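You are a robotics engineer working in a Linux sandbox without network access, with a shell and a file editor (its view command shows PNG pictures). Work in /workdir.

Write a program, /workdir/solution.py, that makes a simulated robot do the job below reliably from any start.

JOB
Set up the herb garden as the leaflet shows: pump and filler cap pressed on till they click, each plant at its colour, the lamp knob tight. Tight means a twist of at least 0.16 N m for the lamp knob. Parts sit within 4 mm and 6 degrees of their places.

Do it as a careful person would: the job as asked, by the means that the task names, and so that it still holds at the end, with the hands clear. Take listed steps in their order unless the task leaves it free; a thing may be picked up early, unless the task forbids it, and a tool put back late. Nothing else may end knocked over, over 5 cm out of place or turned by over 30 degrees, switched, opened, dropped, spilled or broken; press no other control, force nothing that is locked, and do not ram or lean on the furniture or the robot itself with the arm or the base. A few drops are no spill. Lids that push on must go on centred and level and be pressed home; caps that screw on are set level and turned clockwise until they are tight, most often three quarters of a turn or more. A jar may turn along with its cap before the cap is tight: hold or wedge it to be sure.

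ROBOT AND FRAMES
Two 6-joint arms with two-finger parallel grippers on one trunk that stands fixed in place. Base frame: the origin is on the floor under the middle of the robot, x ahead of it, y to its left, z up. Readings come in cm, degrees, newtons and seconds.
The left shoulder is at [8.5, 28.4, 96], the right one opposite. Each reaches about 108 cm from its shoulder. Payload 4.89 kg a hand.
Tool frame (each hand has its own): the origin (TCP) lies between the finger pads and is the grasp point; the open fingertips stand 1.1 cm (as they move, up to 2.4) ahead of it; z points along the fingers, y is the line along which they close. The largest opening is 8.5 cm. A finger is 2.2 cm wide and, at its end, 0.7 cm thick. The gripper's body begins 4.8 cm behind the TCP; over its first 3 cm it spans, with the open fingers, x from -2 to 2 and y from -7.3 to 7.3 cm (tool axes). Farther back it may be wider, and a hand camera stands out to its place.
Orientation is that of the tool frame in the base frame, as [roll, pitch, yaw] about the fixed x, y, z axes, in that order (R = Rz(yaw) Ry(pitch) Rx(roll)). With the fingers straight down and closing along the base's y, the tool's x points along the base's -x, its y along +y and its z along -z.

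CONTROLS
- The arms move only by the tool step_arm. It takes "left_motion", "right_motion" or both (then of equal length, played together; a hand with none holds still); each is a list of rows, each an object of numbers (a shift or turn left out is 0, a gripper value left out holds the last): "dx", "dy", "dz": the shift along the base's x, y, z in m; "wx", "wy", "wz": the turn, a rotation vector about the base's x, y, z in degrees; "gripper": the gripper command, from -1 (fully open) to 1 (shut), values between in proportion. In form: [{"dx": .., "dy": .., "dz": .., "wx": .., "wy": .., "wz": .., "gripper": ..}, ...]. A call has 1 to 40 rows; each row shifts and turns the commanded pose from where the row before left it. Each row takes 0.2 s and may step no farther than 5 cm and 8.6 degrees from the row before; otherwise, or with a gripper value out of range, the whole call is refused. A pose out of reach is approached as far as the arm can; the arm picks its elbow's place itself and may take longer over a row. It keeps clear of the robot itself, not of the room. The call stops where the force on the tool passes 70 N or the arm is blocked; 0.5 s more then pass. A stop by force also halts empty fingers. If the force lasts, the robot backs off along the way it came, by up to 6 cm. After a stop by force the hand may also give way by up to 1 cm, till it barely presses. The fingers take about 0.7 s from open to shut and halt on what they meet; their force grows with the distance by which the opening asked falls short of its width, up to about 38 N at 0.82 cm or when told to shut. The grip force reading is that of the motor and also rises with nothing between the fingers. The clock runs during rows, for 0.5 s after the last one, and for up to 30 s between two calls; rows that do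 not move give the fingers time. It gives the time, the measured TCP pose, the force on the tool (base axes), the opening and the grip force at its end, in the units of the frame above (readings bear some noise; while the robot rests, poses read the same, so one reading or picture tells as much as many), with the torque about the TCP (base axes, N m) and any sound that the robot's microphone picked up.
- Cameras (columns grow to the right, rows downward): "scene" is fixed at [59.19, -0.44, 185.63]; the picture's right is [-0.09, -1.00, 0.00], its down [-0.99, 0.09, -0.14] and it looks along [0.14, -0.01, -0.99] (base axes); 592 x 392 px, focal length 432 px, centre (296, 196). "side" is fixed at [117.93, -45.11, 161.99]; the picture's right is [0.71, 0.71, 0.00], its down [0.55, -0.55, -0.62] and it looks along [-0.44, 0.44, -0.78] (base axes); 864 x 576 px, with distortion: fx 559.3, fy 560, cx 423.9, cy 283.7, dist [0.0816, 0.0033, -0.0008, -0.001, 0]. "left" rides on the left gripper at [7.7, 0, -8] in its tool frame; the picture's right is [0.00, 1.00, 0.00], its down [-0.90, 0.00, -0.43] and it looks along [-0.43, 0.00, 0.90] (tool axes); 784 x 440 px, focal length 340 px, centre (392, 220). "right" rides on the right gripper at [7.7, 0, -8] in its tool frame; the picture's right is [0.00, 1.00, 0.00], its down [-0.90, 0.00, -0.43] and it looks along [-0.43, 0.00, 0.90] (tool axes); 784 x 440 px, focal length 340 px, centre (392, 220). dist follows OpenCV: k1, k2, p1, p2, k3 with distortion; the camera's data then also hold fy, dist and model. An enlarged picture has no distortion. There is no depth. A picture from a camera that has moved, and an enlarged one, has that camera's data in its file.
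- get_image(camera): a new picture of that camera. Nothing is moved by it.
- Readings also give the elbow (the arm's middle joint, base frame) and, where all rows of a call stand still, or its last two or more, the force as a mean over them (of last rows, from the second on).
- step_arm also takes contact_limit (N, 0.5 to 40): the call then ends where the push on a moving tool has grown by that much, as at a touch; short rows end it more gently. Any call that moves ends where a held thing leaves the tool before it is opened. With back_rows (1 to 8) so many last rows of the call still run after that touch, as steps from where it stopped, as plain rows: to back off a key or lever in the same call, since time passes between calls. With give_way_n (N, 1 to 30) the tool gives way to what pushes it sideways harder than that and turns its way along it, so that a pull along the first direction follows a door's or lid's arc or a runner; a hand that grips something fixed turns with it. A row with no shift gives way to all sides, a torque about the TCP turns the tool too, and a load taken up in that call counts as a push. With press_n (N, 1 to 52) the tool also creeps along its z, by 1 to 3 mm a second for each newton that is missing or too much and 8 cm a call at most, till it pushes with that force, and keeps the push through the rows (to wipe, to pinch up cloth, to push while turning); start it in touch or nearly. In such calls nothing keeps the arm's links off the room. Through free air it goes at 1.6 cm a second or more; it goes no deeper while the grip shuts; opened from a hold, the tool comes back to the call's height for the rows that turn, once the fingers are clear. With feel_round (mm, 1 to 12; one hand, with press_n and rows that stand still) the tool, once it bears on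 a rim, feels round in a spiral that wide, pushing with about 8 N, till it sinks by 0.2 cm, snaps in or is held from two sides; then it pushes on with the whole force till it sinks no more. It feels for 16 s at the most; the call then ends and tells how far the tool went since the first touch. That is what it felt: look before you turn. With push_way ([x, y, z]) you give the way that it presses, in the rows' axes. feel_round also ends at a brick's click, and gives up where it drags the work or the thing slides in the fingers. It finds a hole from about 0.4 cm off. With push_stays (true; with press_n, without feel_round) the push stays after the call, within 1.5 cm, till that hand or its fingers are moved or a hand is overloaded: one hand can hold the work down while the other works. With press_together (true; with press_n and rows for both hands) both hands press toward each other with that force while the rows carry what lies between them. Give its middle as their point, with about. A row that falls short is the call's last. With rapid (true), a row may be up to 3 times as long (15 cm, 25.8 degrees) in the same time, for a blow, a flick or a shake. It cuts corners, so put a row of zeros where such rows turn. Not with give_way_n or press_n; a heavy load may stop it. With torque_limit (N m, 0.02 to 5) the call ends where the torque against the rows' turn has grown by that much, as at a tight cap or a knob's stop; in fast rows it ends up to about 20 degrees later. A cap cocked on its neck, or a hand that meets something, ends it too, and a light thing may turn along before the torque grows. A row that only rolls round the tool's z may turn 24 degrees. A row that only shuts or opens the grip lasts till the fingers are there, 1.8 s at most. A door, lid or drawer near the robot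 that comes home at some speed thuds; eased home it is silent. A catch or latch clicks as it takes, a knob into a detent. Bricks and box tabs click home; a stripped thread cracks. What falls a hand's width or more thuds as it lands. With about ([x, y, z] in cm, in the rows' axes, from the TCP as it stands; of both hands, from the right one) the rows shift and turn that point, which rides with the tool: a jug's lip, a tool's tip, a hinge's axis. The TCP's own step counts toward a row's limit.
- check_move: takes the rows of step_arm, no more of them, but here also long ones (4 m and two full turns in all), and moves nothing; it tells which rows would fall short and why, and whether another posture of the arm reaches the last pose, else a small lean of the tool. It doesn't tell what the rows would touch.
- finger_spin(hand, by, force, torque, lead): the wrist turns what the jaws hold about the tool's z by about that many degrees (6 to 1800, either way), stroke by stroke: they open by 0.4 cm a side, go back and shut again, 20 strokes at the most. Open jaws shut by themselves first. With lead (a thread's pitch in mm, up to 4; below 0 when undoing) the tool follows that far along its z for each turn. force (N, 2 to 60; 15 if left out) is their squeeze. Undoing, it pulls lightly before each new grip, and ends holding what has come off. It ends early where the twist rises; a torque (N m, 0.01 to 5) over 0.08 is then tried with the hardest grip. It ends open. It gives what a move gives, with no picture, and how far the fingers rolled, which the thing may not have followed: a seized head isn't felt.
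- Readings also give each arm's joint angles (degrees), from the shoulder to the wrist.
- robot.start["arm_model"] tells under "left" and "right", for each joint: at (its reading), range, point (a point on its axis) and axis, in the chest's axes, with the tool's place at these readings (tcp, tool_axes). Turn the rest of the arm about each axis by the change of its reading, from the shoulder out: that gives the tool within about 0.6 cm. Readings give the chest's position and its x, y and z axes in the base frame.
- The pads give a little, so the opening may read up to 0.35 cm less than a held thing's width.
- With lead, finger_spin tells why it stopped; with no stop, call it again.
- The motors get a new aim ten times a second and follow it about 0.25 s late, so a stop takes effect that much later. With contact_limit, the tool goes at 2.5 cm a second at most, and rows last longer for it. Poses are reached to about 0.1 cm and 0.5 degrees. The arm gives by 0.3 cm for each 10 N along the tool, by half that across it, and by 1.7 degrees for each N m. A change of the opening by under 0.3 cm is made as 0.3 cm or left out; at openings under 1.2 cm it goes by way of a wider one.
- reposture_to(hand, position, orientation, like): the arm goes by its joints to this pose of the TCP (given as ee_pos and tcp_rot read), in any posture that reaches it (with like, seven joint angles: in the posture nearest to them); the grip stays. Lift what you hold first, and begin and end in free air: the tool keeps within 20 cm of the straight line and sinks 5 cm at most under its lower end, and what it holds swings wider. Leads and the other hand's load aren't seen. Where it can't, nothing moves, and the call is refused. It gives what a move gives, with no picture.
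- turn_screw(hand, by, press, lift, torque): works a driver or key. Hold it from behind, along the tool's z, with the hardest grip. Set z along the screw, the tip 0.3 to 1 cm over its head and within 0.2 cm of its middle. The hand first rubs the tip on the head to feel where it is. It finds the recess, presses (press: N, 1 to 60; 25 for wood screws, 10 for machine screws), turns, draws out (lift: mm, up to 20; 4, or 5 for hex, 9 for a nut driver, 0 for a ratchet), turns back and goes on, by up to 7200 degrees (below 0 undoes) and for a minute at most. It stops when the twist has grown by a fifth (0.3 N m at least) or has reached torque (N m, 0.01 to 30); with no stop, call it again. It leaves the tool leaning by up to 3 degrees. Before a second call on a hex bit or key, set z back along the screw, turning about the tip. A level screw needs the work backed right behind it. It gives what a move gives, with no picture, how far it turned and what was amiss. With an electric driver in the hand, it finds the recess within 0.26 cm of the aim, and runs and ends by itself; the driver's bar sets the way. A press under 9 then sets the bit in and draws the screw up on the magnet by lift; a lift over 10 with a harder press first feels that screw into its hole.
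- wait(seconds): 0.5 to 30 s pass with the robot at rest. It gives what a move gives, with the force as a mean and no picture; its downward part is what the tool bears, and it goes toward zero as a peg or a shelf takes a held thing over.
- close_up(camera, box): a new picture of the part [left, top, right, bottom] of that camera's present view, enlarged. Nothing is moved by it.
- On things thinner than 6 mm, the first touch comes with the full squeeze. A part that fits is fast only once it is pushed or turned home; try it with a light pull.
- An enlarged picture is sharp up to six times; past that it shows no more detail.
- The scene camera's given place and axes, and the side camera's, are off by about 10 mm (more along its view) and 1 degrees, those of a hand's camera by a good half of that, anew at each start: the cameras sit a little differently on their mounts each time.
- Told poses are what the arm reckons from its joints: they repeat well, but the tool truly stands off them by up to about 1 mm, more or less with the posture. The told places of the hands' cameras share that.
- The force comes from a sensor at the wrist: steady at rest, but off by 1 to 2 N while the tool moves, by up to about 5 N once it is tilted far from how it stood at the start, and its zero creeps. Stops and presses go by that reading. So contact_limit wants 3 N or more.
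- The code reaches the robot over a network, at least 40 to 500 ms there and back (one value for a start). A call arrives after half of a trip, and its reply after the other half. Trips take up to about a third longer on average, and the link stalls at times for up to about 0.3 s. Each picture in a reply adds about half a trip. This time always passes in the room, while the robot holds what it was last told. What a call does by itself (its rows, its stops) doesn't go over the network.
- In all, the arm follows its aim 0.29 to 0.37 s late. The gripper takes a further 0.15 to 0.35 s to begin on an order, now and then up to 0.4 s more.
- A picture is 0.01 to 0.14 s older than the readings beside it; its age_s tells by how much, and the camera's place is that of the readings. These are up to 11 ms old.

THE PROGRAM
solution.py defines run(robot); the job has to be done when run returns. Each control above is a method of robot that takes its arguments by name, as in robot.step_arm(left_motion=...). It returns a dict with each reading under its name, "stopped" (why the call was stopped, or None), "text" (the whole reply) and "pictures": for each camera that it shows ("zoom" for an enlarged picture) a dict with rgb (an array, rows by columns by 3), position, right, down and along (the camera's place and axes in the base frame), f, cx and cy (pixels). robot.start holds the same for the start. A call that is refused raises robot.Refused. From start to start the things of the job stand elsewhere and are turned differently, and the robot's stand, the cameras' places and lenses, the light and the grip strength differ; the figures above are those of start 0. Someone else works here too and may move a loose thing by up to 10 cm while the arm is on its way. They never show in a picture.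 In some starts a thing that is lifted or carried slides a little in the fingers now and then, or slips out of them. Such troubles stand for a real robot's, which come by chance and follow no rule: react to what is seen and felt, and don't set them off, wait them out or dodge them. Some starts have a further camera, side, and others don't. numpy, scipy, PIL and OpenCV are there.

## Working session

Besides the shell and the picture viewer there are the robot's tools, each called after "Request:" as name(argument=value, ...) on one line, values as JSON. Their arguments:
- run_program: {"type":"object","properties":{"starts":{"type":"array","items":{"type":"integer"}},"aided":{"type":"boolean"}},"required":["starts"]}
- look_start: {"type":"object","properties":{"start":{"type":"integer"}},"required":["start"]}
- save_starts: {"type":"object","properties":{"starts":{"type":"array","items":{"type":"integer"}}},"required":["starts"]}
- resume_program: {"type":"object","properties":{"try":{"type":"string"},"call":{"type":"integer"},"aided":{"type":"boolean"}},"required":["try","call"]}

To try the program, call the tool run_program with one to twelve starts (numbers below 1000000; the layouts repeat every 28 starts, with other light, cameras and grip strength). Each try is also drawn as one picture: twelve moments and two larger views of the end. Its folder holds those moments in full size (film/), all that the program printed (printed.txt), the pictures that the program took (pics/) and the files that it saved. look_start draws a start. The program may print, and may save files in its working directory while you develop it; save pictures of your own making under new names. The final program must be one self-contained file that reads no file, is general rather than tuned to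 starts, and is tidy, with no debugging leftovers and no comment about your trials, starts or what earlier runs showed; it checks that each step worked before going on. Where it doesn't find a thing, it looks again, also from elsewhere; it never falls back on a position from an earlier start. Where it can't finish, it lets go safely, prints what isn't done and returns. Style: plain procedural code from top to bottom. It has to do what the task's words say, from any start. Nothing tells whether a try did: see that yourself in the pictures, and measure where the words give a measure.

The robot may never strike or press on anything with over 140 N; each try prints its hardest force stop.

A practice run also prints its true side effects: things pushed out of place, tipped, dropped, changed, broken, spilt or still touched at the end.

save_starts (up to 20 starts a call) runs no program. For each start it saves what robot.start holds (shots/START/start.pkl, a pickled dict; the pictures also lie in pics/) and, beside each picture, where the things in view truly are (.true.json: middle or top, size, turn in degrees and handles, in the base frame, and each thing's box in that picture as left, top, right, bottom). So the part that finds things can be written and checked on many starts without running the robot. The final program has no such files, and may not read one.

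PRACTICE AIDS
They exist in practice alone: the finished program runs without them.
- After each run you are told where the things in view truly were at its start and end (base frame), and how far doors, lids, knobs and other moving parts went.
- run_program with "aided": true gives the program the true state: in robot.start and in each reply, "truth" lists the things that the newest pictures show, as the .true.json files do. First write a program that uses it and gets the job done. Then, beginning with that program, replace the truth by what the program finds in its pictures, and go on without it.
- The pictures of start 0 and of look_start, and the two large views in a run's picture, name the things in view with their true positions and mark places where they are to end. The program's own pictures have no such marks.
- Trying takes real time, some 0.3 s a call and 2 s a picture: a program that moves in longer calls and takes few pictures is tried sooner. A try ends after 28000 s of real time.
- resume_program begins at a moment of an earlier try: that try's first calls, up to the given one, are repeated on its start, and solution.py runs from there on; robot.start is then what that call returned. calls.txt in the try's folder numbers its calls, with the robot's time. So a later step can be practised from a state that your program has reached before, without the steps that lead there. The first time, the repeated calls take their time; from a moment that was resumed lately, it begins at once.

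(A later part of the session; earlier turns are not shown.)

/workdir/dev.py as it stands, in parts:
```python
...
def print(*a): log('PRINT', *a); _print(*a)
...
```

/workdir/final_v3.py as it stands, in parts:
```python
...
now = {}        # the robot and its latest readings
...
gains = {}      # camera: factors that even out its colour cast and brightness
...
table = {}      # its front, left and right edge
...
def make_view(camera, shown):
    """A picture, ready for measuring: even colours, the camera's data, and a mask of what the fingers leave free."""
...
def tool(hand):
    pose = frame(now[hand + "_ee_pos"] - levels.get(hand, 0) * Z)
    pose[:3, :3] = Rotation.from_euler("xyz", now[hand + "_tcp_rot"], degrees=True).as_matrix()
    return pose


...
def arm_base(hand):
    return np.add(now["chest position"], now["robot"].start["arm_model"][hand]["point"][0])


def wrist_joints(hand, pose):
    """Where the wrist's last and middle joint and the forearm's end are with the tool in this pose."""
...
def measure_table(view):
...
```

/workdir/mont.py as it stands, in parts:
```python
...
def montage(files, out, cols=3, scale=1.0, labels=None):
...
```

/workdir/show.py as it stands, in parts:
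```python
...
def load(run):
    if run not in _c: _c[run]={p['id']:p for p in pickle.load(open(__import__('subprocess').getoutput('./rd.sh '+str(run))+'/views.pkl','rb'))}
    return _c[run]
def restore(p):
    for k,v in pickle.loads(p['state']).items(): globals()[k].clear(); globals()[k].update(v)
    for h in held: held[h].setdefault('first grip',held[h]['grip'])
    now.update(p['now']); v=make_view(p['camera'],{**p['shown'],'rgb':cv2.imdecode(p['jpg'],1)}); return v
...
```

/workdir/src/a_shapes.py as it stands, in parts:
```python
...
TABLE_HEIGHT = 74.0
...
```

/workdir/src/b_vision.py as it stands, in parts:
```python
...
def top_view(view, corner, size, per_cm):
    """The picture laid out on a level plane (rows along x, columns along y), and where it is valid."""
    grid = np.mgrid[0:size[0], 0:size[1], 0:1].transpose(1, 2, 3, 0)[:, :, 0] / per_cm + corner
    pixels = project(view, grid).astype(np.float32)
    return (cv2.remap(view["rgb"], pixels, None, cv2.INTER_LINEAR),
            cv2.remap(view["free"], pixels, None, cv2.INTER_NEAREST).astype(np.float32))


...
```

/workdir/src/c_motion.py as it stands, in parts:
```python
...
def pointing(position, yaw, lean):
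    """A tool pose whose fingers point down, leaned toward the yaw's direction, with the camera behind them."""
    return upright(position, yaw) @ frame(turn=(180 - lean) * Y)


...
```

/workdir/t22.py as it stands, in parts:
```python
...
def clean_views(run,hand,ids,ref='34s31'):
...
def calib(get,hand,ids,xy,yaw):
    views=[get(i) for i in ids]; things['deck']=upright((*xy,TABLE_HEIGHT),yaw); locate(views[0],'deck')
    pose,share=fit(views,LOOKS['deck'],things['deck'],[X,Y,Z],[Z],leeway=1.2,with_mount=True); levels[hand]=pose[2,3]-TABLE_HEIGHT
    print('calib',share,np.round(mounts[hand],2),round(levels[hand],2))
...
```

Request:
run_program(starts=[49,50,51,52,53,54,55,76])

```text
start 49: the program ran to its end; ended at 1097 s after 365 calls; force stops 0; side effects: none; picture: runs/040_start49/film.png
truly, at the start (base frame, cm): garden tank middle [92.9, 3.2, 78.1], turned -94.0 degrees; planting deck middle [70.9, 6.8, 75.1], turned -99.0 degrees; grow basket middle [67.1, 42.4, 76.9], turned -94.0 degrees; purple basil seedling middle [93.9, 41.5, 78.8], turned -114.0 degrees; grow basket middle [66.7, 36.2, 76.9], turned -94.0 degrees; purple basil seedling middle [83.1, 32.7, 78.8], turned -64.0 degrees; grow basket middle [66.3, 30.0, 76.9], turned -94.0 degrees; rosemary seedling middle [88.8, 30.2, 79.9], turned -14.0 degrees; grow basket middle [73.3, 42.0, 76.9], turned -94.0 degrees; rosemary seedling middle [85.7, 38.4, 79.9], turned 36.0 degrees; grow basket middle [72.9, 35.8, 76.9], turned -94.0 degrees; seed plug middle [88.2, 44.0, 77.2], turned 86.0 degrees; grow basket middle [72.5, 29.6, 76.9], turned -94.0 degrees; seed plug middle [91.3, 35.8, 77.2], turned 136.0 degrees; clear dome middle [91.8, -18.0, 75.8],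 turned -81.0 degrees; clear dome middle [94.7, -30.2, 75.8], turned -75.0 degrees
truly, at the end (base frame, cm): garden tank middle [70.3, 6.3, 78.1], turned -90.0 degrees; planting deck middle [68.6, 6.3, 82.5], turned -89.0 degrees; grow basket middle [64.9, 12.0, 80.5], turned -90.0 degrees; purple basil seedling middle [72.1, 12.1, 82.8], turned -176.0 degrees; grow basket middle [65.2, 0.4, 80.5], turned -133.0 degrees; purple basil seedling middle [65.1, 0.5, 82.8], turned -25.0 degrees; grow basket middle [68.7, -5.2, 80.5], turned -45.0 degrees; rosemary seedling middle [72.3, 0.6, 83.9], turned -19.0 degrees; grow basket middle [68.5, 17.7, 80.5], turned 3.0 degrees; rosemary seedling middle [64.8, 12.0, 83.9], turned 30.0 degrees; grow basket middle [72.3, 12.1, 80.5], turned -137.0 degrees; seed plug middle [68.8, -5.3, 81.2], turned 80.0 degrees; grow basket middle [72.3, 0.6, 80.5], turned -148.0 degrees; seed plug middle [68.6, 17.7, 81.2], turned 131.0 degrees; clear dome middle [68.7, -5.3, 83.8], turned -79.0 degrees; clear dome middle [68.5, 17.8, 83.8], turned -74.0 degrees
The herb garden is set up.

start 50: the program ran to its end; ended at 1138 s after 364 calls; force stops 0; side effects: none; picture: runs/040_start50/film.png
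truly, at the start (base frame, cm): garden tank middle [89.1, 3.8, 78.1], turned -84.0 degrees; planting deck middle [69.2, 3.3, 75.1], turned -91.0 degrees; grow basket middle [69.2, 43.0, 76.9], turned -103.0 degrees; purple basil seedling middle [98.1, 39.4, 78.8], turned -121.0 degrees; grow basket middle [67.8, 37.0, 76.9], turned -103.0 degrees; purple basil seedling middle [86.3, 32.0, 78.8], turned -71.0 degrees; grow basket middle [66.4, 31.0, 76.9], turned -103.0 degrees; rosemary seedling middle [91.6, 28.8, 79.9], turned -21.0 degrees; grow basket middle [75.3, 41.6, 76.9], turned -103.0 degrees; rosemary seedling middle [89.5, 37.3, 79.9], turned 29.0 degrees; grow basket middle [73.9, 35.6, 76.9], turned -103.0 degrees; seed plug middle [92.8, 42.6, 77.2], turned 79.0 degrees; grow basket middle [72.5, 29.6, 76.9], turned -103.0 degrees; seed plug middle [94.8, 34.1, 77.2], turned 129.0 degrees; clear dome middle [101.1, -16.6, 75.8], turned -81.0 degrees; clear dome middle [92.9, -20.1, 75.8], turned -113.0 degrees
truly, at the end (base frame, cm): garden tank middle [72.1, 2.6, 78.1], turned -90.0 degrees; planting deck middle [70.3, 2.6, 82.5], turned -90.0 degrees; grow basket middle [66.7, 8.4, 80.5], turned -106.0 degrees; purple basil seedling middle [73.9, 8.4, 82.8], turned -179.0 degrees; grow basket middle [66.8, -3.2, 80.5], turned -136.0 degrees; purple basil seedling middle [66.7, -3.2, 82.8], turned -27.0 degrees; grow basket middle [70.4, -8.8, 80.5], turned -46.0 degrees; rosemary seedling middle [73.9, -3.1, 83.9], turned -19.0 degrees; grow basket middle [70.3, 14.2, 80.5], turned 165.0 degrees; rosemary seedling middle [66.6, 8.3, 83.9], turned 30.0 degrees; grow basket middle [74.0, 8.5, 80.5], turned -139.0 degrees; seed plug middle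 [70.3, -8.8, 81.2], turned 80.0 degrees; grow basket middle [73.9, -3.1, 80.5], turned -149.0 degrees; seed plug middle [70.2, 14.2, 81.2], turned 115.0 degrees; clear dome middle [70.4, -8.8, 83.8], turned -96.0 degrees; clear dome middle [70.3, 14.1, 83.8], turned -113.0 degrees
The herb garden is set up.

start 51: the program ran to its end; ended at 878 s after 350 calls; force stops 0; side effects: none; picture: runs/040_start51/film.png
truly, at the start (base frame, cm): garden tank middle [89.0, 3.1, 78.1], turned -92.0 degrees; planting deck middle [70.4, 3.4, 75.1], turned -92.0 degrees; grow basket middle [68.8, 39.2, 76.9], turned -88.0 degrees; purple basil seedling middle [91.7, 38.8, 78.8], turned -98.0 degrees; grow basket middle [69.1, 33.0, 76.9], turned -88.0 degrees; purple basil seedling middle [83.8, 27.4, 78.8], turned -48.0 degrees; grow basket middle [69.3, 26.8, 76.9], turned -88.0 degrees; rosemary seedling middle [90.0, 26.5, 79.9], turned 2.0 degrees; grow basket middle [75.0, 39.4, 76.9], turned -88.0 degrees; rosemary seedling middle [84.7, 33.5, 79.9], turned 52.0 degrees; grow basket middle [75.2, 33.2, 76.9], turned -88.0 degrees; seed plug middle [85.5, 39.6, 77.2], turned 102.0 degrees; grow basket middle [75.5, 27.0, 76.9], turned -88.0 degrees; seed plug middle [90.8, 32.6, 77.2], turned 152.0 degrees; clear dome middle [97.1, -18.1, 75.8], turned -87.0 degrees; clear dome middle [97.6, -26.4, 75.8], turned -98.0 degrees
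truly, at the end (base frame, cm): garden tank middle [73.0, 1.6, 78.1], turned -89.0 degrees; planting deck middle [71.4, 1.6, 82.5], turned -89.0 degrees; grow basket middle [67.8, 7.4, 80.5], turned -90.0 degrees; purple basil seedling middle [74.8, 7.5, 82.8], turned -179.0 degrees; grow basket middle [68.0, -4.3, 80.5], turned -41.0 degrees; purple basil seedling middle [67.9, -4.2, 82.8], turned -8.0 degrees; grow basket middle [71.7, -9.8, 80.5], turned -132.0 degrees; rosemary seedling middle [75.1, -4.2, 83.9], turned 11.0 degrees; grow basket middle [71.2, 13.2, 80.5], turned -178.0 degrees; rosemary seedling middle [67.7, 7.3, 83.9], turned 62.0 degrees; grow basket middle [74.9, 7.5, 80.5], turned -37.0 degrees; seed plug middle [71.6, -9.8, 81.2], turned 97.0 degrees; grow basket middle [75.2, -4.2, 80.5], turned -30.0 degrees; seed plug middle [71.1, 13.2, 81.3], turned 131.0 degrees; clear dome middle [71.7, -9.8, 83.8], turned -86.0 degrees; clear dome middle [71.3, 13.2, 83.8], turned -98.0 degrees
post: the right arm did not get where it was sent
post: the right arm did not get where it was sent
post: the right arm did not get where it was sent
post: the right arm did not get where it was sent
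post: the right arm did not get where it was sent
post: the right arm did not get where it was sent
post: the right arm did not get where it was sent
post: the right arm did not get where it was sent
Stopped: the post could not be put in its place. Not done: the post, the lamp, the knob.

start 52: the program ran to its end; ended at 1173 s after 373 calls; force stops 0; side effects: none; picture: runs/040_start52/film.png
truly, at the start (base frame, cm): garden tank middle [90.1, 3.8, 78.1], turned -84.0 degrees; planting deck middle [70.0, 2.5, 75.1], turned -88.0 degrees; grow basket middle [73.3, 41.6, 76.9], turned -118.0 degrees; purple basil seedling middle [95.0, 43.9, 78.8], turned -65.0 degrees; grow basket middle [70.4, 36.1, 76.9], turned -118.0 degrees; purple basil seedling middle [94.5, 30.0, 78.8], turned -15.0 degrees; grow basket middle [67.6, 30.6, 76.9], turned -118.0 degrees; rosemary seedling middle [100.2, 32.6, 79.9], turned 35.0 degrees; grow basket middle [78.8, 38.7, 76.9], turned -118.0 degrees; rosemary seedling middle [91.9, 35.6, 79.9], turned 85.0 degrees; grow basket middle [75.9, 33.2, 76.9], turned -118.0 degrees; seed plug middle [89.4, 41.3, 77.2], turned 135.0 degrees; grow basket middle [73.0, 27.7, 76.9], turned -118.0 degrees; seed plug middle [97.6, 38.2, 77.2], turned -175.0 degrees; clear dome middle [90.6, -16.5, 75.8], turned -104.0 degrees; clear dome middle [91.5, -23.9, 75.8], turned -111.0 degrees
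truly, at the end (base frame, cm): garden tank middle [75.0, -1.3, 78.1], turned -90.0 degrees; planting deck middle [73.3, -1.4, 82.5], turned -89.0 degrees; grow basket middle [69.6, 4.3, 80.5], turned -119.0 degrees; purple basil seedling middle [76.8, 4.4, 82.8], turned -25.0 degrees; grow basket middle [69.8, -7.3, 80.5], turned -133.0 degrees; purple basil seedling middle [69.7, -7.3, 82.8], turned -21.0 degrees; grow basket middle [73.4, -12.9, 80.5], turned -45.0 degrees; rosemary seedling middle [76.9, -7.1, 83.9], turned 41.0 degrees; grow basket middle [73.2, 10.1, 80.5], turned -29.0 degrees; rosemary seedling middle [69.5, 4.3, 83.9], turned 90.0 degrees; grow basket middle [76.9, 4.4, 80.5], turned -134.0 degrees; seed plug middle [73.3, -12.9, 81.2], turned 140.0 degrees; grow basket middle [77.0, -7.1, 80.5], turned -148.0 degrees; seed plug middle [73.3, 10.1, 81.2], turned -169.0 degrees; clear dome middle [73.4, -12.9, 83.8], turned -74.0 degrees; clear dome middle [73.1, 10.1, 83.8], turned -109.0 degrees
The herb garden is set up.

start 53: the program ran to its end; ended at 1189 s after 367 calls; force stops 0; side effects: none; picture: runs/040_start53/film.png
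truly, at the start (base frame, cm): garden tank middle [89.7, 4.6, 78.1], turned -84.0 degrees; planting deck middle [69.5, 3.4, 75.1], turned -90.0 degrees; grow basket middle [67.4, 44.0, 76.9], turned -88.0 degrees; purple basil seedling middle [95.5, 42.6, 78.8], turned -110.0 degrees; grow basket middle [67.6, 37.9, 76.9], turned -88.0 degrees; purple basil seedling middle [85.5, 33.0, 78.8], turned -60.0 degrees; grow basket middle [67.8, 31.7, 76.9], turned -88.0 degrees; rosemary seedling middle [91.3, 30.9, 79.9], turned -10.0 degrees; grow basket middle [73.6, 44.2, 76.9], turned -88.0 degrees; rosemary seedling middle [87.6, 38.8, 79.9], turned 40.0 degrees; grow basket middle [73.8, 38.0, 76.9], turned -88.0 degrees; seed plug middle [89.7, 44.7, 77.2], turned 90.0 degrees; grow basket middle [74.0, 31.8, 76.9], turned -88.0 degrees; seed plug middle [93.4, 36.7, 77.2], turned 140.0 degrees; clear dome middle [96.8, -17.9, 75.8], turned -90.0 degrees; clear dome middle [94.6, -28.5, 75.8], turned -108.0 degrees
truly, at the end (base frame, cm): garden tank middle [71.3, 4.3, 78.1], turned -89.0 degrees; planting deck middle [69.7, 4.2, 82.5], turned -89.0 degrees; grow basket middle [65.9, 9.9, 80.5], turned -89.0 degrees; purple basil seedling middle [73.1, 9.9, 82.8], turned -177.0 degrees; grow basket middle [66.2, -1.7, 80.5], turned -45.0 degrees; purple basil seedling middle [66.2, -1.8, 82.8], turned -46.0 degrees; grow basket middle [69.8, -7.3, 80.5], turned -133.0 degrees; rosemary seedling middle [73.4, -1.6, 83.9], turned -18.0 degrees; grow basket middle [69.5, 15.6, 80.5], turned 45.0 degrees; rosemary seedling middle [65.8, 9.9, 83.9], turned 31.0 degrees; grow basket middle [73.2, 10.0, 80.5], turned -36.0 degrees; seed plug middle [69.8,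 -7.3, 81.2], turned 96.0 degrees; grow basket middle [73.4, -1.5, 80.5], turned -30.0 degrees; seed plug middle [69.5, 15.6, 81.2], turned -170.0 degrees; clear dome middle [69.8, -7.3, 83.8], turned -103.0 degrees; clear dome middle [69.4, 15.5, 83.8], turned -103.0 degrees
The herb garden is set up.

start 54: the program ran to its end; ended at 1065 s after 362 calls; force stops 0; side effects: none; picture: runs/040_start54/film.png
truly, at the start (base frame, cm): garden tank middle [90.7, 5.1, 78.1], turned -83.0 degrees; planting deck middle [71.9, 1.0, 75.1], turned -90.0 degrees; grow basket middle [65.3, 37.0, 76.9], turned -86.0 degrees; purple basil seedling middle [92.7, 40.8, 78.8], turned -88.0 degrees; grow basket middle [65.7, 30.8, 76.9], turned -86.0 degrees; purple basil seedling middle [87.0, 28.1, 78.8], turned -38.0 degrees; grow basket middle [66.1, 24.6, 76.9], turned -86.0 degrees; rosemary seedling middle [93.2, 28.4, 79.9], turned 12.0 degrees; grow basket middle [71.5, 37.4, 76.9], turned -86.0 degrees; rosemary seedling middle [86.8, 34.3, 79.9], turned 62.0 degrees; grow basket middle [71.9, 31.2, 76.9], turned -86.0 degrees; seed plug middle [86.5, 40.5, 77.2], turned 112.0 degrees; grow basket middle [72.3, 25.0, 76.9], turned -86.0 degrees; seed plug middle [93.0, 34.6, 77.2], turned 162.0 degrees; clear dome middle [101.2, -16.3, 75.8], turned -76.0 degrees; clear dome middle [95.9, -25.3, 75.8], turned -116.0 degrees
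truly, at the end (base frame, cm): garden tank middle [75.1, -1.7, 78.1], turned -91.0 degrees; planting deck middle [73.3, -1.8, 82.5], turned -90.0 degrees; grow basket middle [69.8, 4.0, 80.5], turned -91.0 degrees; purple basil seedling middle [76.8, 4.0, 82.8], turned 0.0 degrees; grow basket middle [69.7, -7.5, 80.5], turned -45.0 degrees; purple basil seedling middle [69.8, -7.5, 82.8], turned -34.0 degrees; grow basket middle [73.2, -13.3, 80.5], turned -135.0 degrees; rosemary seedling middle [76.9, -7.6, 83.9], turned 10.0 degrees; grow basket middle [73.4, 9.7, 80.5], turned 0.0 degrees; rosemary seedling middle [69.8, 4.0, 83.9], turned 60.0 degrees; grow basket middle [76.9, 4.0, 80.5], turned -46.0 degrees; seed plug middle [73.3, -13.3, 81.2], turned 109.0 degrees; grow basket middle [76.9, -7.6, 80.5], turned -31.0 degrees; seed plug middle [73.4, 9.7, 81.2], turned 160.0 degrees; clear dome middle [73.4, 9.6, 83.8], turned -137.0 degrees; clear dome middle [73.3, -13.3, 83.8], turned -116.0 degrees
The herb garden is set up.

start 55: the program ran to its end; ended at 1121 s after 373 calls; force stops 0; side effects: none; picture: runs/040_start55/film.png
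truly, at the start (base frame, cm): garden tank middle [91.4, 4.6, 78.1], turned -99.0 degrees; planting deck middle [71.7, 5.6, 75.1], turned -91.0 degrees; grow basket middle [68.7, 43.0, 76.9], turned -91.0 degrees; purple basil seedling middle [91.3, 40.8, 78.8], turned -92.0 degrees; grow basket middle [68.6, 36.8, 76.9], turned -91.0 degrees; purple basil seedling middle [84.6, 28.7, 78.8], turned -42.0 degrees; grow basket middle [68.5, 30.6, 76.9], turned -91.0 degrees; rosemary seedling middle [90.8, 28.4, 79.9], turned 8.0 degrees; grow basket middle [74.9, 42.9, 76.9], turned -91.0 degrees; rosemary seedling middle [84.8, 34.8, 79.9], turned 58.0 degrees; grow basket middle [74.8, 36.7, 76.9], turned -91.0 degrees; seed plug middle [85.1, 41.0, 77.2], turned 108.0 degrees; grow basket middle [74.7, 30.5, 76.9], turned -91.0 degrees; seed plug middle [91.0, 34.6, 77.2], turned 158.0 degrees; clear dome middle [94.6, -17.8, 75.8], turned -64.0 degrees; clear dome middle [94.2, -25.7, 75.8], turned -85.0 degrees
truly, at the end (base frame, cm): garden tank middle [70.3, 6.1, 78.1], turned -90.0 degrees; planting deck middle [68.5, 6.1, 82.5], turned -90.0 degrees; grow basket middle [64.9, 12.0, 80.5], turned -90.0 degrees; purple basil seedling middle [72.2, 11.9, 82.8], turned -4.0 degrees; grow basket middle [64.9, 0.3, 80.5], turned -135.0 degrees; purple basil seedling middle [64.8, 0.3, 82.8], turned -29.0 degrees; grow basket middle [68.6, -5.3, 80.5], turned -52.0 degrees; rosemary seedling middle [72.0, 0.4, 83.9], turned 10.0 degrees; grow basket middle [68.6, 17.6, 80.5], turned 0.0 degrees; rosemary seedling middle [64.8, 12.0, 83.9], turned 60.0 degrees; grow basket middle [72.2, 11.9, 80.5], turned -135.0 degrees; seed plug middle [68.6, -5.3,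 81.2], turned 110.0 degrees; grow basket middle [72.1, 0.3, 80.5], turned -150.0 degrees; seed plug middle [68.5, 17.7, 81.2], turned 145.0 degrees; clear dome middle [68.6, 17.6, 83.8], turned -64.0 degrees; clear dome middle [68.7, -5.4, 83.8], turned -85.0 degrees
post: it is not seen at its place
The herb garden is set up.

start 76: the program ran to its end; ended at 1131 s after 363 calls; force stops 0; side effects: none; picture: runs/040_start76/film.png
truly, at the start (base frame, cm): garden tank middle [88.5, 4.5, 78.1], turned -92.0 degrees; planting deck middle [70.2, 4.8, 75.1], turned -94.0 degrees; grow basket middle [67.8, 43.7, 76.9], turned -75.0 degrees; purple basil seedling middle [98.3, 42.0, 78.8], turned -112.0 degrees; grow basket middle [69.4, 37.7, 76.9], turned -75.0 degrees; purple basil seedling middle [87.9, 32.8, 78.8], turned -62.0 degrees; grow basket middle [71.0, 31.7, 76.9], turned -75.0 degrees; rosemary seedling middle [93.7, 30.5, 79.9], turned -12.0 degrees; grow basket middle [73.8, 45.3, 76.9], turned -75.0 degrees; rosemary seedling middle [90.2, 38.6, 79.9], turned 38.0 degrees; grow basket middle [75.4, 39.3, 76.9], turned -75.0 degrees; seed plug middle [92.5, 44.3, 77.2], turned 88.0 degrees; grow basket middle [77.0, 33.3, 76.9], turned -75.0 degrees; seed plug middle [96.0, 36.3, 77.2], turned 138.0 degrees; clear dome middle [87.5, -15.7, 75.8], turned -67.0 degrees; clear dome middle [96.5, -19.7, 75.8], turned -73.0 degrees
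truly, at the end (base frame, cm): garden tank middle [75.1, -1.9, 78.1], turned -90.0 degrees; planting deck middle [73.3, -2.0, 82.5], turned -90.0 degrees; grow basket middle [69.8, 3.8, 80.5], turned -75.0 degrees; purple basil seedling middle [76.8, 3.7, 82.8], turned 171.0 degrees; grow basket middle [69.7, -7.8, 80.5], turned -45.0 degrees; purple basil seedling middle [69.6, -7.8, 82.8], turned -44.0 degrees; grow basket middle [73.3, -13.6, 80.5], turned -135.0 degrees; rosemary seedling middle [77.0, -7.9, 83.9], turned -20.0 degrees; grow basket middle [73.4, 9.5, 80.5], turned -165.0 degrees; rosemary seedling middle [69.8, 3.8, 83.9], turned 30.0 degrees; grow basket middle [76.9, 3.7, 80.5], turned -45.0 degrees; seed plug middle [73.3, -13.6, 81.2], turned 95.0 degrees; grow basket middle [77.0, -7.9, 80.5], turned -32.0 degrees; seed plug middle [73.4, 9.5, 81.2], turned 145.0 degrees; clear dome middle [73.4, -13.6, 83.8], turned -68.0 degrees; clear dome middle [73.3, 9.5, 83.8], turned -74.0 degrees
The herb garden is set up.
```

View /workdir/runs/040_start51/film.png

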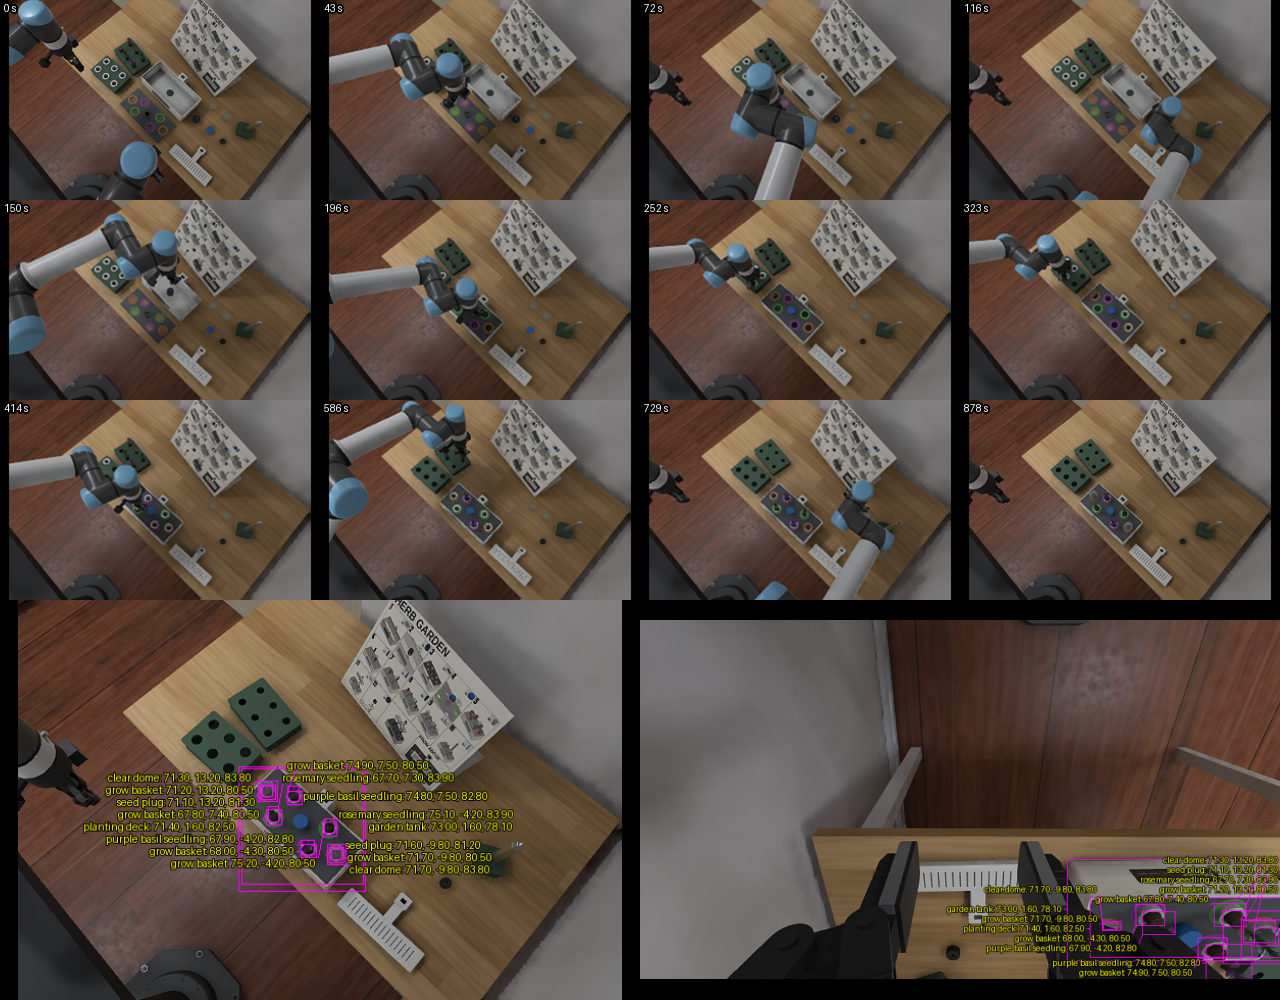

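```bash
cd /workdir && tail -n 45 runs/040_start51/calls.txt | tr '\n' ';'; echo; ls runs/040_start51/pics | grep png | tail -14 | tr '\n' ' '; ls runs/040_start51; for f in $(ls runs/040_start51/pics/*right.json | tail -4); do echo $f; cat $f; echo; done
```

```text
306 797.1 s step_arm;307 798.4 s step_arm;308 799.4 s step_arm;309 803.3 s step_arm;310 803.4 s get_image;311 807.4 s step_arm;312 807.6 s get_image;313 809.1 s step_arm;314 810.4 s step_arm;315 811.4 s step_arm;316 815.2 s step_arm;317 815.4 s get_image;318 819.4 s step_arm;319 819.5 s get_image;320 820.9 s step_arm;321 822.2 s step_arm;322 823.2 s step_arm;323 827.0 s step_arm;324 827.2 s get_image;325 831.2 s step_arm;326 831.4 s get_image;327 832.7 s step_arm;328 834.0 s step_arm;329 835.0 s step_arm;330 838.8 s step_arm;331 839.0 s get_image;332 842.4 s step_arm;333 843.8 s step_arm;334 844.7 s step_arm;335 848.6 s step_arm;336 848.7 s get_image;337 852.7 s step_arm;338 852.8 s get_image;339 854.2 s step_arm;340 855.6 s step_arm;341 856.5 s step_arm;342 860.4 s step_arm;343 860.5 s get_image;344 864.0 s step_arm;345 865.3 s step_arm;346 866.2 s step_arm;347 870.1 s step_arm;348 870.2 s get_image;349 873.7 s step_arm;350 877.5 s step_arm;
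344_right.png 346_right.png 349_right.png 354_right.png 356_right.png 362_right.png 364_right.png 369_right.png 371_right.png 376_right.png 381_right.png 383_right.png 389_right.png 394_right.png calls.txt
film
film.png
pics
printed.txt
solution.py
runs/040_start51/pics/381_right.json
{"position": [62.4, 1.71, 106.8], "right": [0.0023, 1.0, -0.0008], "down": [0.9053, -0.0017, 0.4249], "along": [0.4249, -0.0017, -0.9053], "f": 339.5, "cx": 392.0, "cy": 220.0, "age_s": 0.042}
runs/040_start51/pics/383_right.json
{"position": [84.88, -43.35, 101.41], "right": [-0.4603, 0.8877, -0.0049], "down": [0.5591, 0.2941, 0.7751], "along": [0.6895, 0.3541, -0.6318], "f": 339.5, "cx": 392.0, "cy": 220.0, "age_s": 0.026}
runs/040_start51/pics/389_right.json
{"position": [62.43, 1.66, 106.83], "right": [-0.0011, 1.0, -0.0043], "down": [0.8998, 0.0028, 0.4363], "along": [0.4363, -0.0034, -0.8998], "f": 339.5, "cx": 392.0, "cy": 220.0, "age_s": 0.029}
runs/040_start51/pics/394_right.json
{"position": [62.41, 1.68, 106.84], "right": [0.0015, 1.0, -0.0038], "down": [0.9022, 0.0003, 0.4313], "along": [0.4312, -0.0042, -0.9022], "f": 339.5, "cx": 392.0, "cy": 220.0, "age_s": 0.029}
```

```bash
cd /workdir && cat > solution.py <<'E'
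def run(robot):
    print(robot.start["text"])
    print({k: v for k, v in robot.start.items() if k.startswith("right") or k in ("stopped", "chest position")})
    print(robot.start.get("arm_model"))
E
```

```text
(no output)
```

Request:
resume_program(try="040_start51", call=344)

```text
start 51: the program ran to its end; ended at 864 s after 0 calls; force stops 0; side effects: none; picture: runs/041_start51/film.png
truly, at the start (base frame, cm): garden tank middle [89.0, 3.1, 78.1], turned -92.0 degrees; planting deck middle [70.4, 3.4, 75.1], turned -92.0 degrees; grow basket middle [68.8, 39.2, 76.9], turned -88.0 degrees; purple basil seedling middle [91.7, 38.8, 78.8], turned -98.0 degrees; grow basket middle [69.1, 33.0, 76.9], turned -88.0 degrees; purple basil seedling middle [83.8, 27.4, 78.8], turned -48.0 degrees; grow basket middle [69.3, 26.8, 76.9], turned -88.0 degrees; rosemary seedling middle [90.0, 26.5, 79.9], turned 2.0 degrees; grow basket middle [75.0, 39.4, 76.9], turned -88.0 degrees; rosemary seedling middle [84.7, 33.5, 79.9], turned 52.0 degrees; grow basket middle [75.2, 33.2, 76.9], turned -88.0 degrees; seed plug middle [85.5, 39.6, 77.2], turned 102.0 degrees; grow basket middle [75.5, 27.0, 76.9], turned -88.0 degrees; seed plug middle [90.8, 32.6, 77.2], turned 152.0 degrees; clear dome middle [97.1, -18.1, 75.8], turned -87.0 degrees; clear dome middle [97.6, -26.4, 75.8], turned -98.0 degrees
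truly, at the end (base frame, cm): garden tank middle [73.0, 1.6, 78.1], turned -89.0 degrees; planting deck middle [71.4, 1.6, 82.5], turned -89.0 degrees; grow basket middle [67.8, 7.4, 80.5], turned -90.0 degrees; purple basil seedling middle [74.8, 7.5, 82.8], turned -179.0 degrees; grow basket middle [68.0, -4.3, 80.5], turned -41.0 degrees; purple basil seedling middle [67.9, -4.2, 82.8], turned -8.0 degrees; grow basket middle [71.7, -9.8, 80.5], turned -132.0 degrees; rosemary seedling middle [75.1, -4.2, 83.9], turned 11.0 degrees; grow basket middle [71.2, 13.2, 80.5], turned -178.0 degrees; rosemary seedling middle [67.7, 7.3, 83.9], turned 62.0 degrees; grow basket middle [74.9, 7.5, 80.5], turned -37.0 degrees; seed plug middle [71.6, -9.8, 81.2], turned 97.0 degrees; grow basket middle [75.2, -4.2, 80.5], turned -30.0 degrees; seed plug middle [71.1, 13.2, 81.3], turned 131.0 degrees; clear dome middle [71.7, -9.8, 83.8], turned -86.0 degrees; clear dome middle [71.3, 13.2, 83.8], turned -98.0 degrees
st_torque: [-0.08, 0.11, -0.05]
right_width: 4.4
right_grip_force: 0.1
right_joint angles: [-10.6, 47.4, 0.0, 55.4, 122.1, 74.7, -35.2]
right_elbow: [36.91, -47.01, 124.78]
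right joints allow a turn about the tool's z of: [210.0, -140.0]
the right forearm leant on something, up to 32 N
chest position: [-0.02, 0.02, 96.01]
chest axes: [[1.0, 0.0, 0.0001], [0.0, 1.0, -0.0004], [-0.0001, 0.0004, 1.0]]
stops so far: 7
stopped in row 13 (right hand): the arm was blocked (forearm on something outside); the commanded pose is now the measured one
{'stopped': 'stopped in row 13 (right hand): the arm was blocked (forearm on something outside); the commanded pose is now the measured one', 'right_ee_pos': [94.85, -38.42, 97.41], 'right_tcp_rot': [179.3, 24.5, -152.9], 'right_wrist_force': [0.3, 0.6, 1.3], 'right_wrist_torque': [-0.08, 0.11, -0.05], 'right_width': 4.4, 'right_grip_force': 0.1, 'right_joint angles': [-10.6, 47.4, 0.0, 55.4, 122.1, 74.7, -35.2], 'right_elbow': [36.91, -47.01, 124.78], "right joints allow a turn about the tool's z of": [210.0, -140.0], 'chest position': [-0.02, 0.02, 96.01]}
{'left': {'at': [-4.87, 7.27, 0.0, 96.01, 103.26, 89.98, -4.91], 'range': [[-170.0, 170.0], [-95.0, 112.0], [0.0, 0.0], [2.0, 164.0], [-66.0, 273.0], [-170.0, 170.0], [-175.0, 175.0]], 'point': [[6.0, 42.0, 0.0], [7.17, 28.25, 0.0], [7.17, 28.25, 0.0], [11.42, 41.76, 42.16], [49.43, 45.0, 33.15], [50.51, 32.34, 33.15], [60.47, 33.19, 23.15]], 'axis': [[0.0, 0.0, -1.0], [-0.0849, 0.9964, 0.0], [0.0, 0.0, 0.0], [-0.0849, 0.9964, 0.0], [0.0849, -0.9964, 0.0], [0.9964, 0.0849, -0.0004], [0.0004, 0.0004, 1.0]], 'slides': [False, False, False, False, False, False, False], 'tcp': [60.47, 33.18, 8.94], 'tool_axes': [[-1.0, 0.0007, 0.0004], [0.0007, 1.0, -0.0004], [-0.0004, -0.0004, -1.0]]}, 'right': {'at': [14.2, 5.46, 0.0, 95.27, 100.8, 89.97, 14.15], 'range': [[-170.0, 170.0], [-95.0, 112.0], [0.0, 0.0], [2.0, 164.0], [-66.0, 273.0], [-170.0, 170.0], [-175.0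, 175.0]], 'point': [[6.0, -42.0, 0.0], [2.61, -28.62, 0.0], [2.61, -28.62, 0.0], [9.75, -40.33, 42.31], [47.09, -30.88, 35.0], [43.97, -18.57, 35.0], [53.68, -16.11, 25.01]], 'axis': [[0.0, 0.0, 1.0], [-0.2454, 0.9694, 0.0], [0.0, 0.0, 0.0], [-0.2454, 0.9694, 0.0], [0.2454, -0.9694, 0.0], [-0.9694, -0.2454, -0.001], [0.0009, 0.0008, -1.0]], 'slides': [False, False, False, False, False, False, False], 'tcp': [53.69, -16.09, 10.81], 'tool_axes': [[-1.0, -0.0009, -0.0009], [-0.0009, 1.0, 0.0008], [0.0009, 0.0008, -1.0]]}}
```

```bash
cd /workdir && cp final_v3.py solution.py; cat > t26.py <<'E'
exec(open('t17.py').read().split("def foreign")[0])
import types,os
S=pickle.load(open('shots/0/start.pkl','rb')); now.update({'chest position':S['chest position'],'robot':types.SimpleNamespace(start=S)})
now['right_ee_pos']=np.array([94.85,-38.42,97.41]); now['right_tcp_rot']=[179.3,24.5,-152.9]
print(np.round(wrist_joints('right',tool('right')),1), arm_base('right'))
for d in sorted(glob.glob('runs/03[569]*')+glob.glob('runs/040*')):
    f=sorted(glob.glob(d+'/pics/*_scene.png'))[1]; gains.clear(); table.clear()
    v=make_view('scene',{**json.load(open(f[:-4]+'.json')),'rgb':cv2.imread(f)[:,:,::-1]}); measure_table(v); print(d[5:],{k:float(x) for k,x in table.items()})
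E
python3 t26.py; grep -h "blocked\|leant" runs/0*/log.txt | cut -c1-260 | head; grep -l "blocked\|leant" runs/0*/log.txt; ls runs/040_start51/pics/*scene.png
```

```text
[[ 86.1 -43.3 119.4]
 [ 76.8 -41.5 116.1]
 [ 74.3 -54.7 116.1]] [  6.   -41.99  96.01]
035_start14 {'front': 59.5, 'right': -58.0, 'left': 62.0}
035_start15 {'front': 59.5, 'right': -57.0, 'left': 63.5}
035_start16 {'front': 58.5, 'right': -55.5, 'left': 61.0}
035_start17 {'front': 61.0, 'right': -57.5, 'left': 63.5}
035_start18 {'front': 61.5, 'right': -54.5, 'left': 64.5}
035_start19 {'front': 60.5, 'right': -55.5, 'left': 64.0}
035_start20 {'front': 60.5, 'right': -59.0, 'left': 63.0}
036_start21 {'front': 59.5, 'right': -55.0, 'left': 64.5}
036_start22 {'front': 58.0, 'right': -58.0, 'left': 63.5}
036_start23 {'front': 58.0, 'right': -54.0, 'left': 63.5}
036_start24 {'front': 60.5, 'right': -56.0, 'left': 64.5}
036_start25 {'front': 62.0, 'right': -56.0, 'left': 63.0}
036_start26 {'front': 60.5, 'right': -55.5, 'left': 62.5}
036_start27 {'front': 61.0, 'right': -54.5, 'left': 67.5}
039_start42 {'front': 58.0, 'right': -56.5, 'left': 60.0}
039_start43 {'front': 57.5, 'right': -54.5, 'left': 65.0}
039_start44 {'front': 59.5, 'right': -59.0, 'left': 60.5}
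039_start45 {'front': 59.5, 'right': -53.5, 'left': 65.0}
039_start46 {'front': 61.0, 'right': -58.0, 'left': 62.0}
039_start47 {'front': 58.5, 'right': -52.0, 'left': 66.0}
039_start48 {'front': 61.0, 'right': -55.5, 'left': 62.5}
040_start49 {'front': 61.5, 'right': -54.5, 'left': 65.0}
040_start50 {'front': 58.5, 'right': -54.5, 'left': 68.0}
040_start51 {'front': 58.5, 'right': -59.0, 'left': 61.0}
040_start52 {'front': 59.0, 'right': -55.5, 'left': 62.5}
040_start53 {'front': 60.0, 'right': -56.0, 'left': 63.0}
040_start54 {'front': 62.5, 'right': -54.5, 'left': 66.5}
040_start55 {'front': 58.0, 'right': -56.0, 'left': 65.5}
040_start76 {'front': 59.0, 'right': -58.0, 'left': 60.5}
[557 809]   . 20 r 78.49 -26.62 82.15 y-79.6 l44.7 F -1.6 -1.9 1.9 M -0.01 -0.22 -0.24 w 4.44  the right forearm leant on something, up to 20 N
[559 811]   . 5 r 89.04 -25.04 79.76 y-79.6 l45.1 F -1.5 -2.1 1.2 M 0.06 -0.20 -0.25 w 4.44  the right forearm leant on something, up to 22 N
runs/029_start6/log.txt
runs/040_start51/pics/000_scene.png
runs/040_start51/pics/006_scene.png
```

View /workdir/runs/041_start51/film.png

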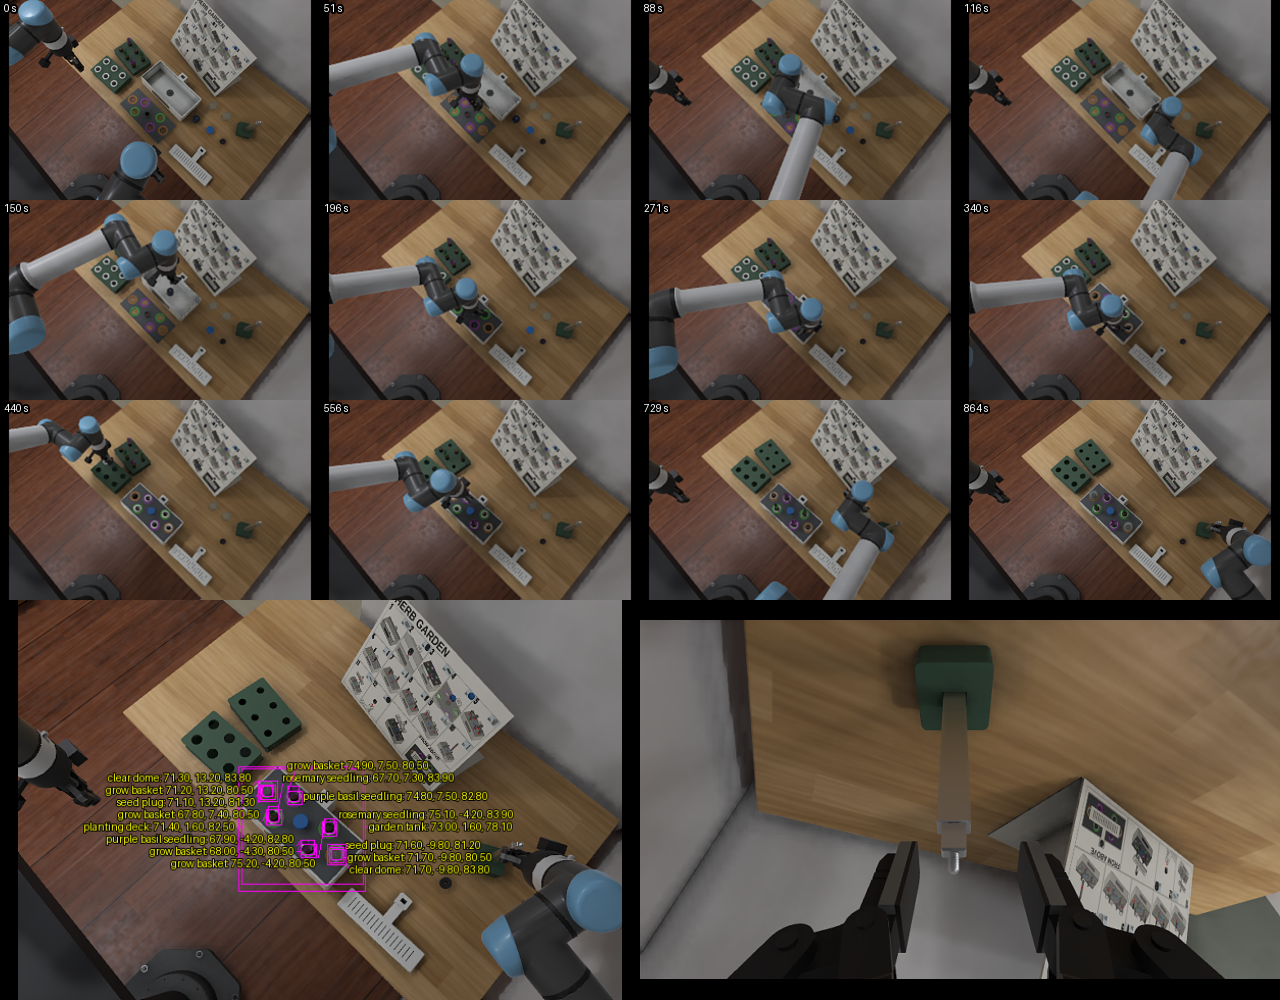

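```bash
cd /workdir && cat > t27.py <<'E'
exec(open('t22.py').read().rsplit("if __name__",1)[0])
import types,re
S=pickle.load(open('shots/0/start.pkl','rb')); now.update({'chest position':S['chest position'],'robot':types.SimpleNamespace(start=S)})
print(np.round(wrist_joints('right',pointing((78.49,-26.62,82.15),-79.6,44.7))[2],1),np.round(wrist_joints('right',pointing((89.04,-25.04,79.76),-79.6,45.1))[2],1))
ims=[]
def show(v,label):
    rgb,valid=top_view(v,np.array([40,-90,TABLE_HEIGHT]),(400,280),4); im=np.clip(rgb[:,:,::-1]*1.3,0,255).astype(np.uint8).copy()
    for y in (-50,-55,-60): im[::4,(y+90)*4]=(0,0,255)
    ims.append(im[::-1,::-1].copy()); L.append(label)
L=[]
ids=sorted(int(f[-13:-10]) for f in glob.glob('runs/040_start51/pics/*_right.png'))[1:]; print(ids[:14])
get=clean_views('040_start51','right',ids); calib(get,'right',ids[:6],(70.4,3.4),-2)
for i in ids[6:9]+[344,383]: show(get(i),'51:%d'%i)
R=load('29s6'); k=[i for i,p in R.items() if p['camera']=='right'][6:9]
for i in k: show(restore(R[i]),'6:%d'%i); print(table)
montage(ims,'v/a.png',4,1,L)
E
python3 t27.py
```

```text
[ 69.2 -25.4 100.1] [ 79.5 -23.6  97.5]
[33, 35, 38, 40, 43, 45, 48, 50, 53, 57, 65, 74, 110, 117]
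calib 1.0 [-0.33 -0.01  0.34  0.03  0.25 -0.13] 0.03
{'front': np.float64(60.28233660066286), 'right': np.float64(-56.23263420884038), 'left': np.float64(63.26736579115962)}
{'front': np.float64(60.28233660066286), 'right': np.float64(-56.23263420884038), 'left': np.float64(63.26736579115962)}
{'front': np.float64(60.28233660066286), 'right': np.float64(-56.23263420884038), 'left': np.float64(63.26736579115962)}
```

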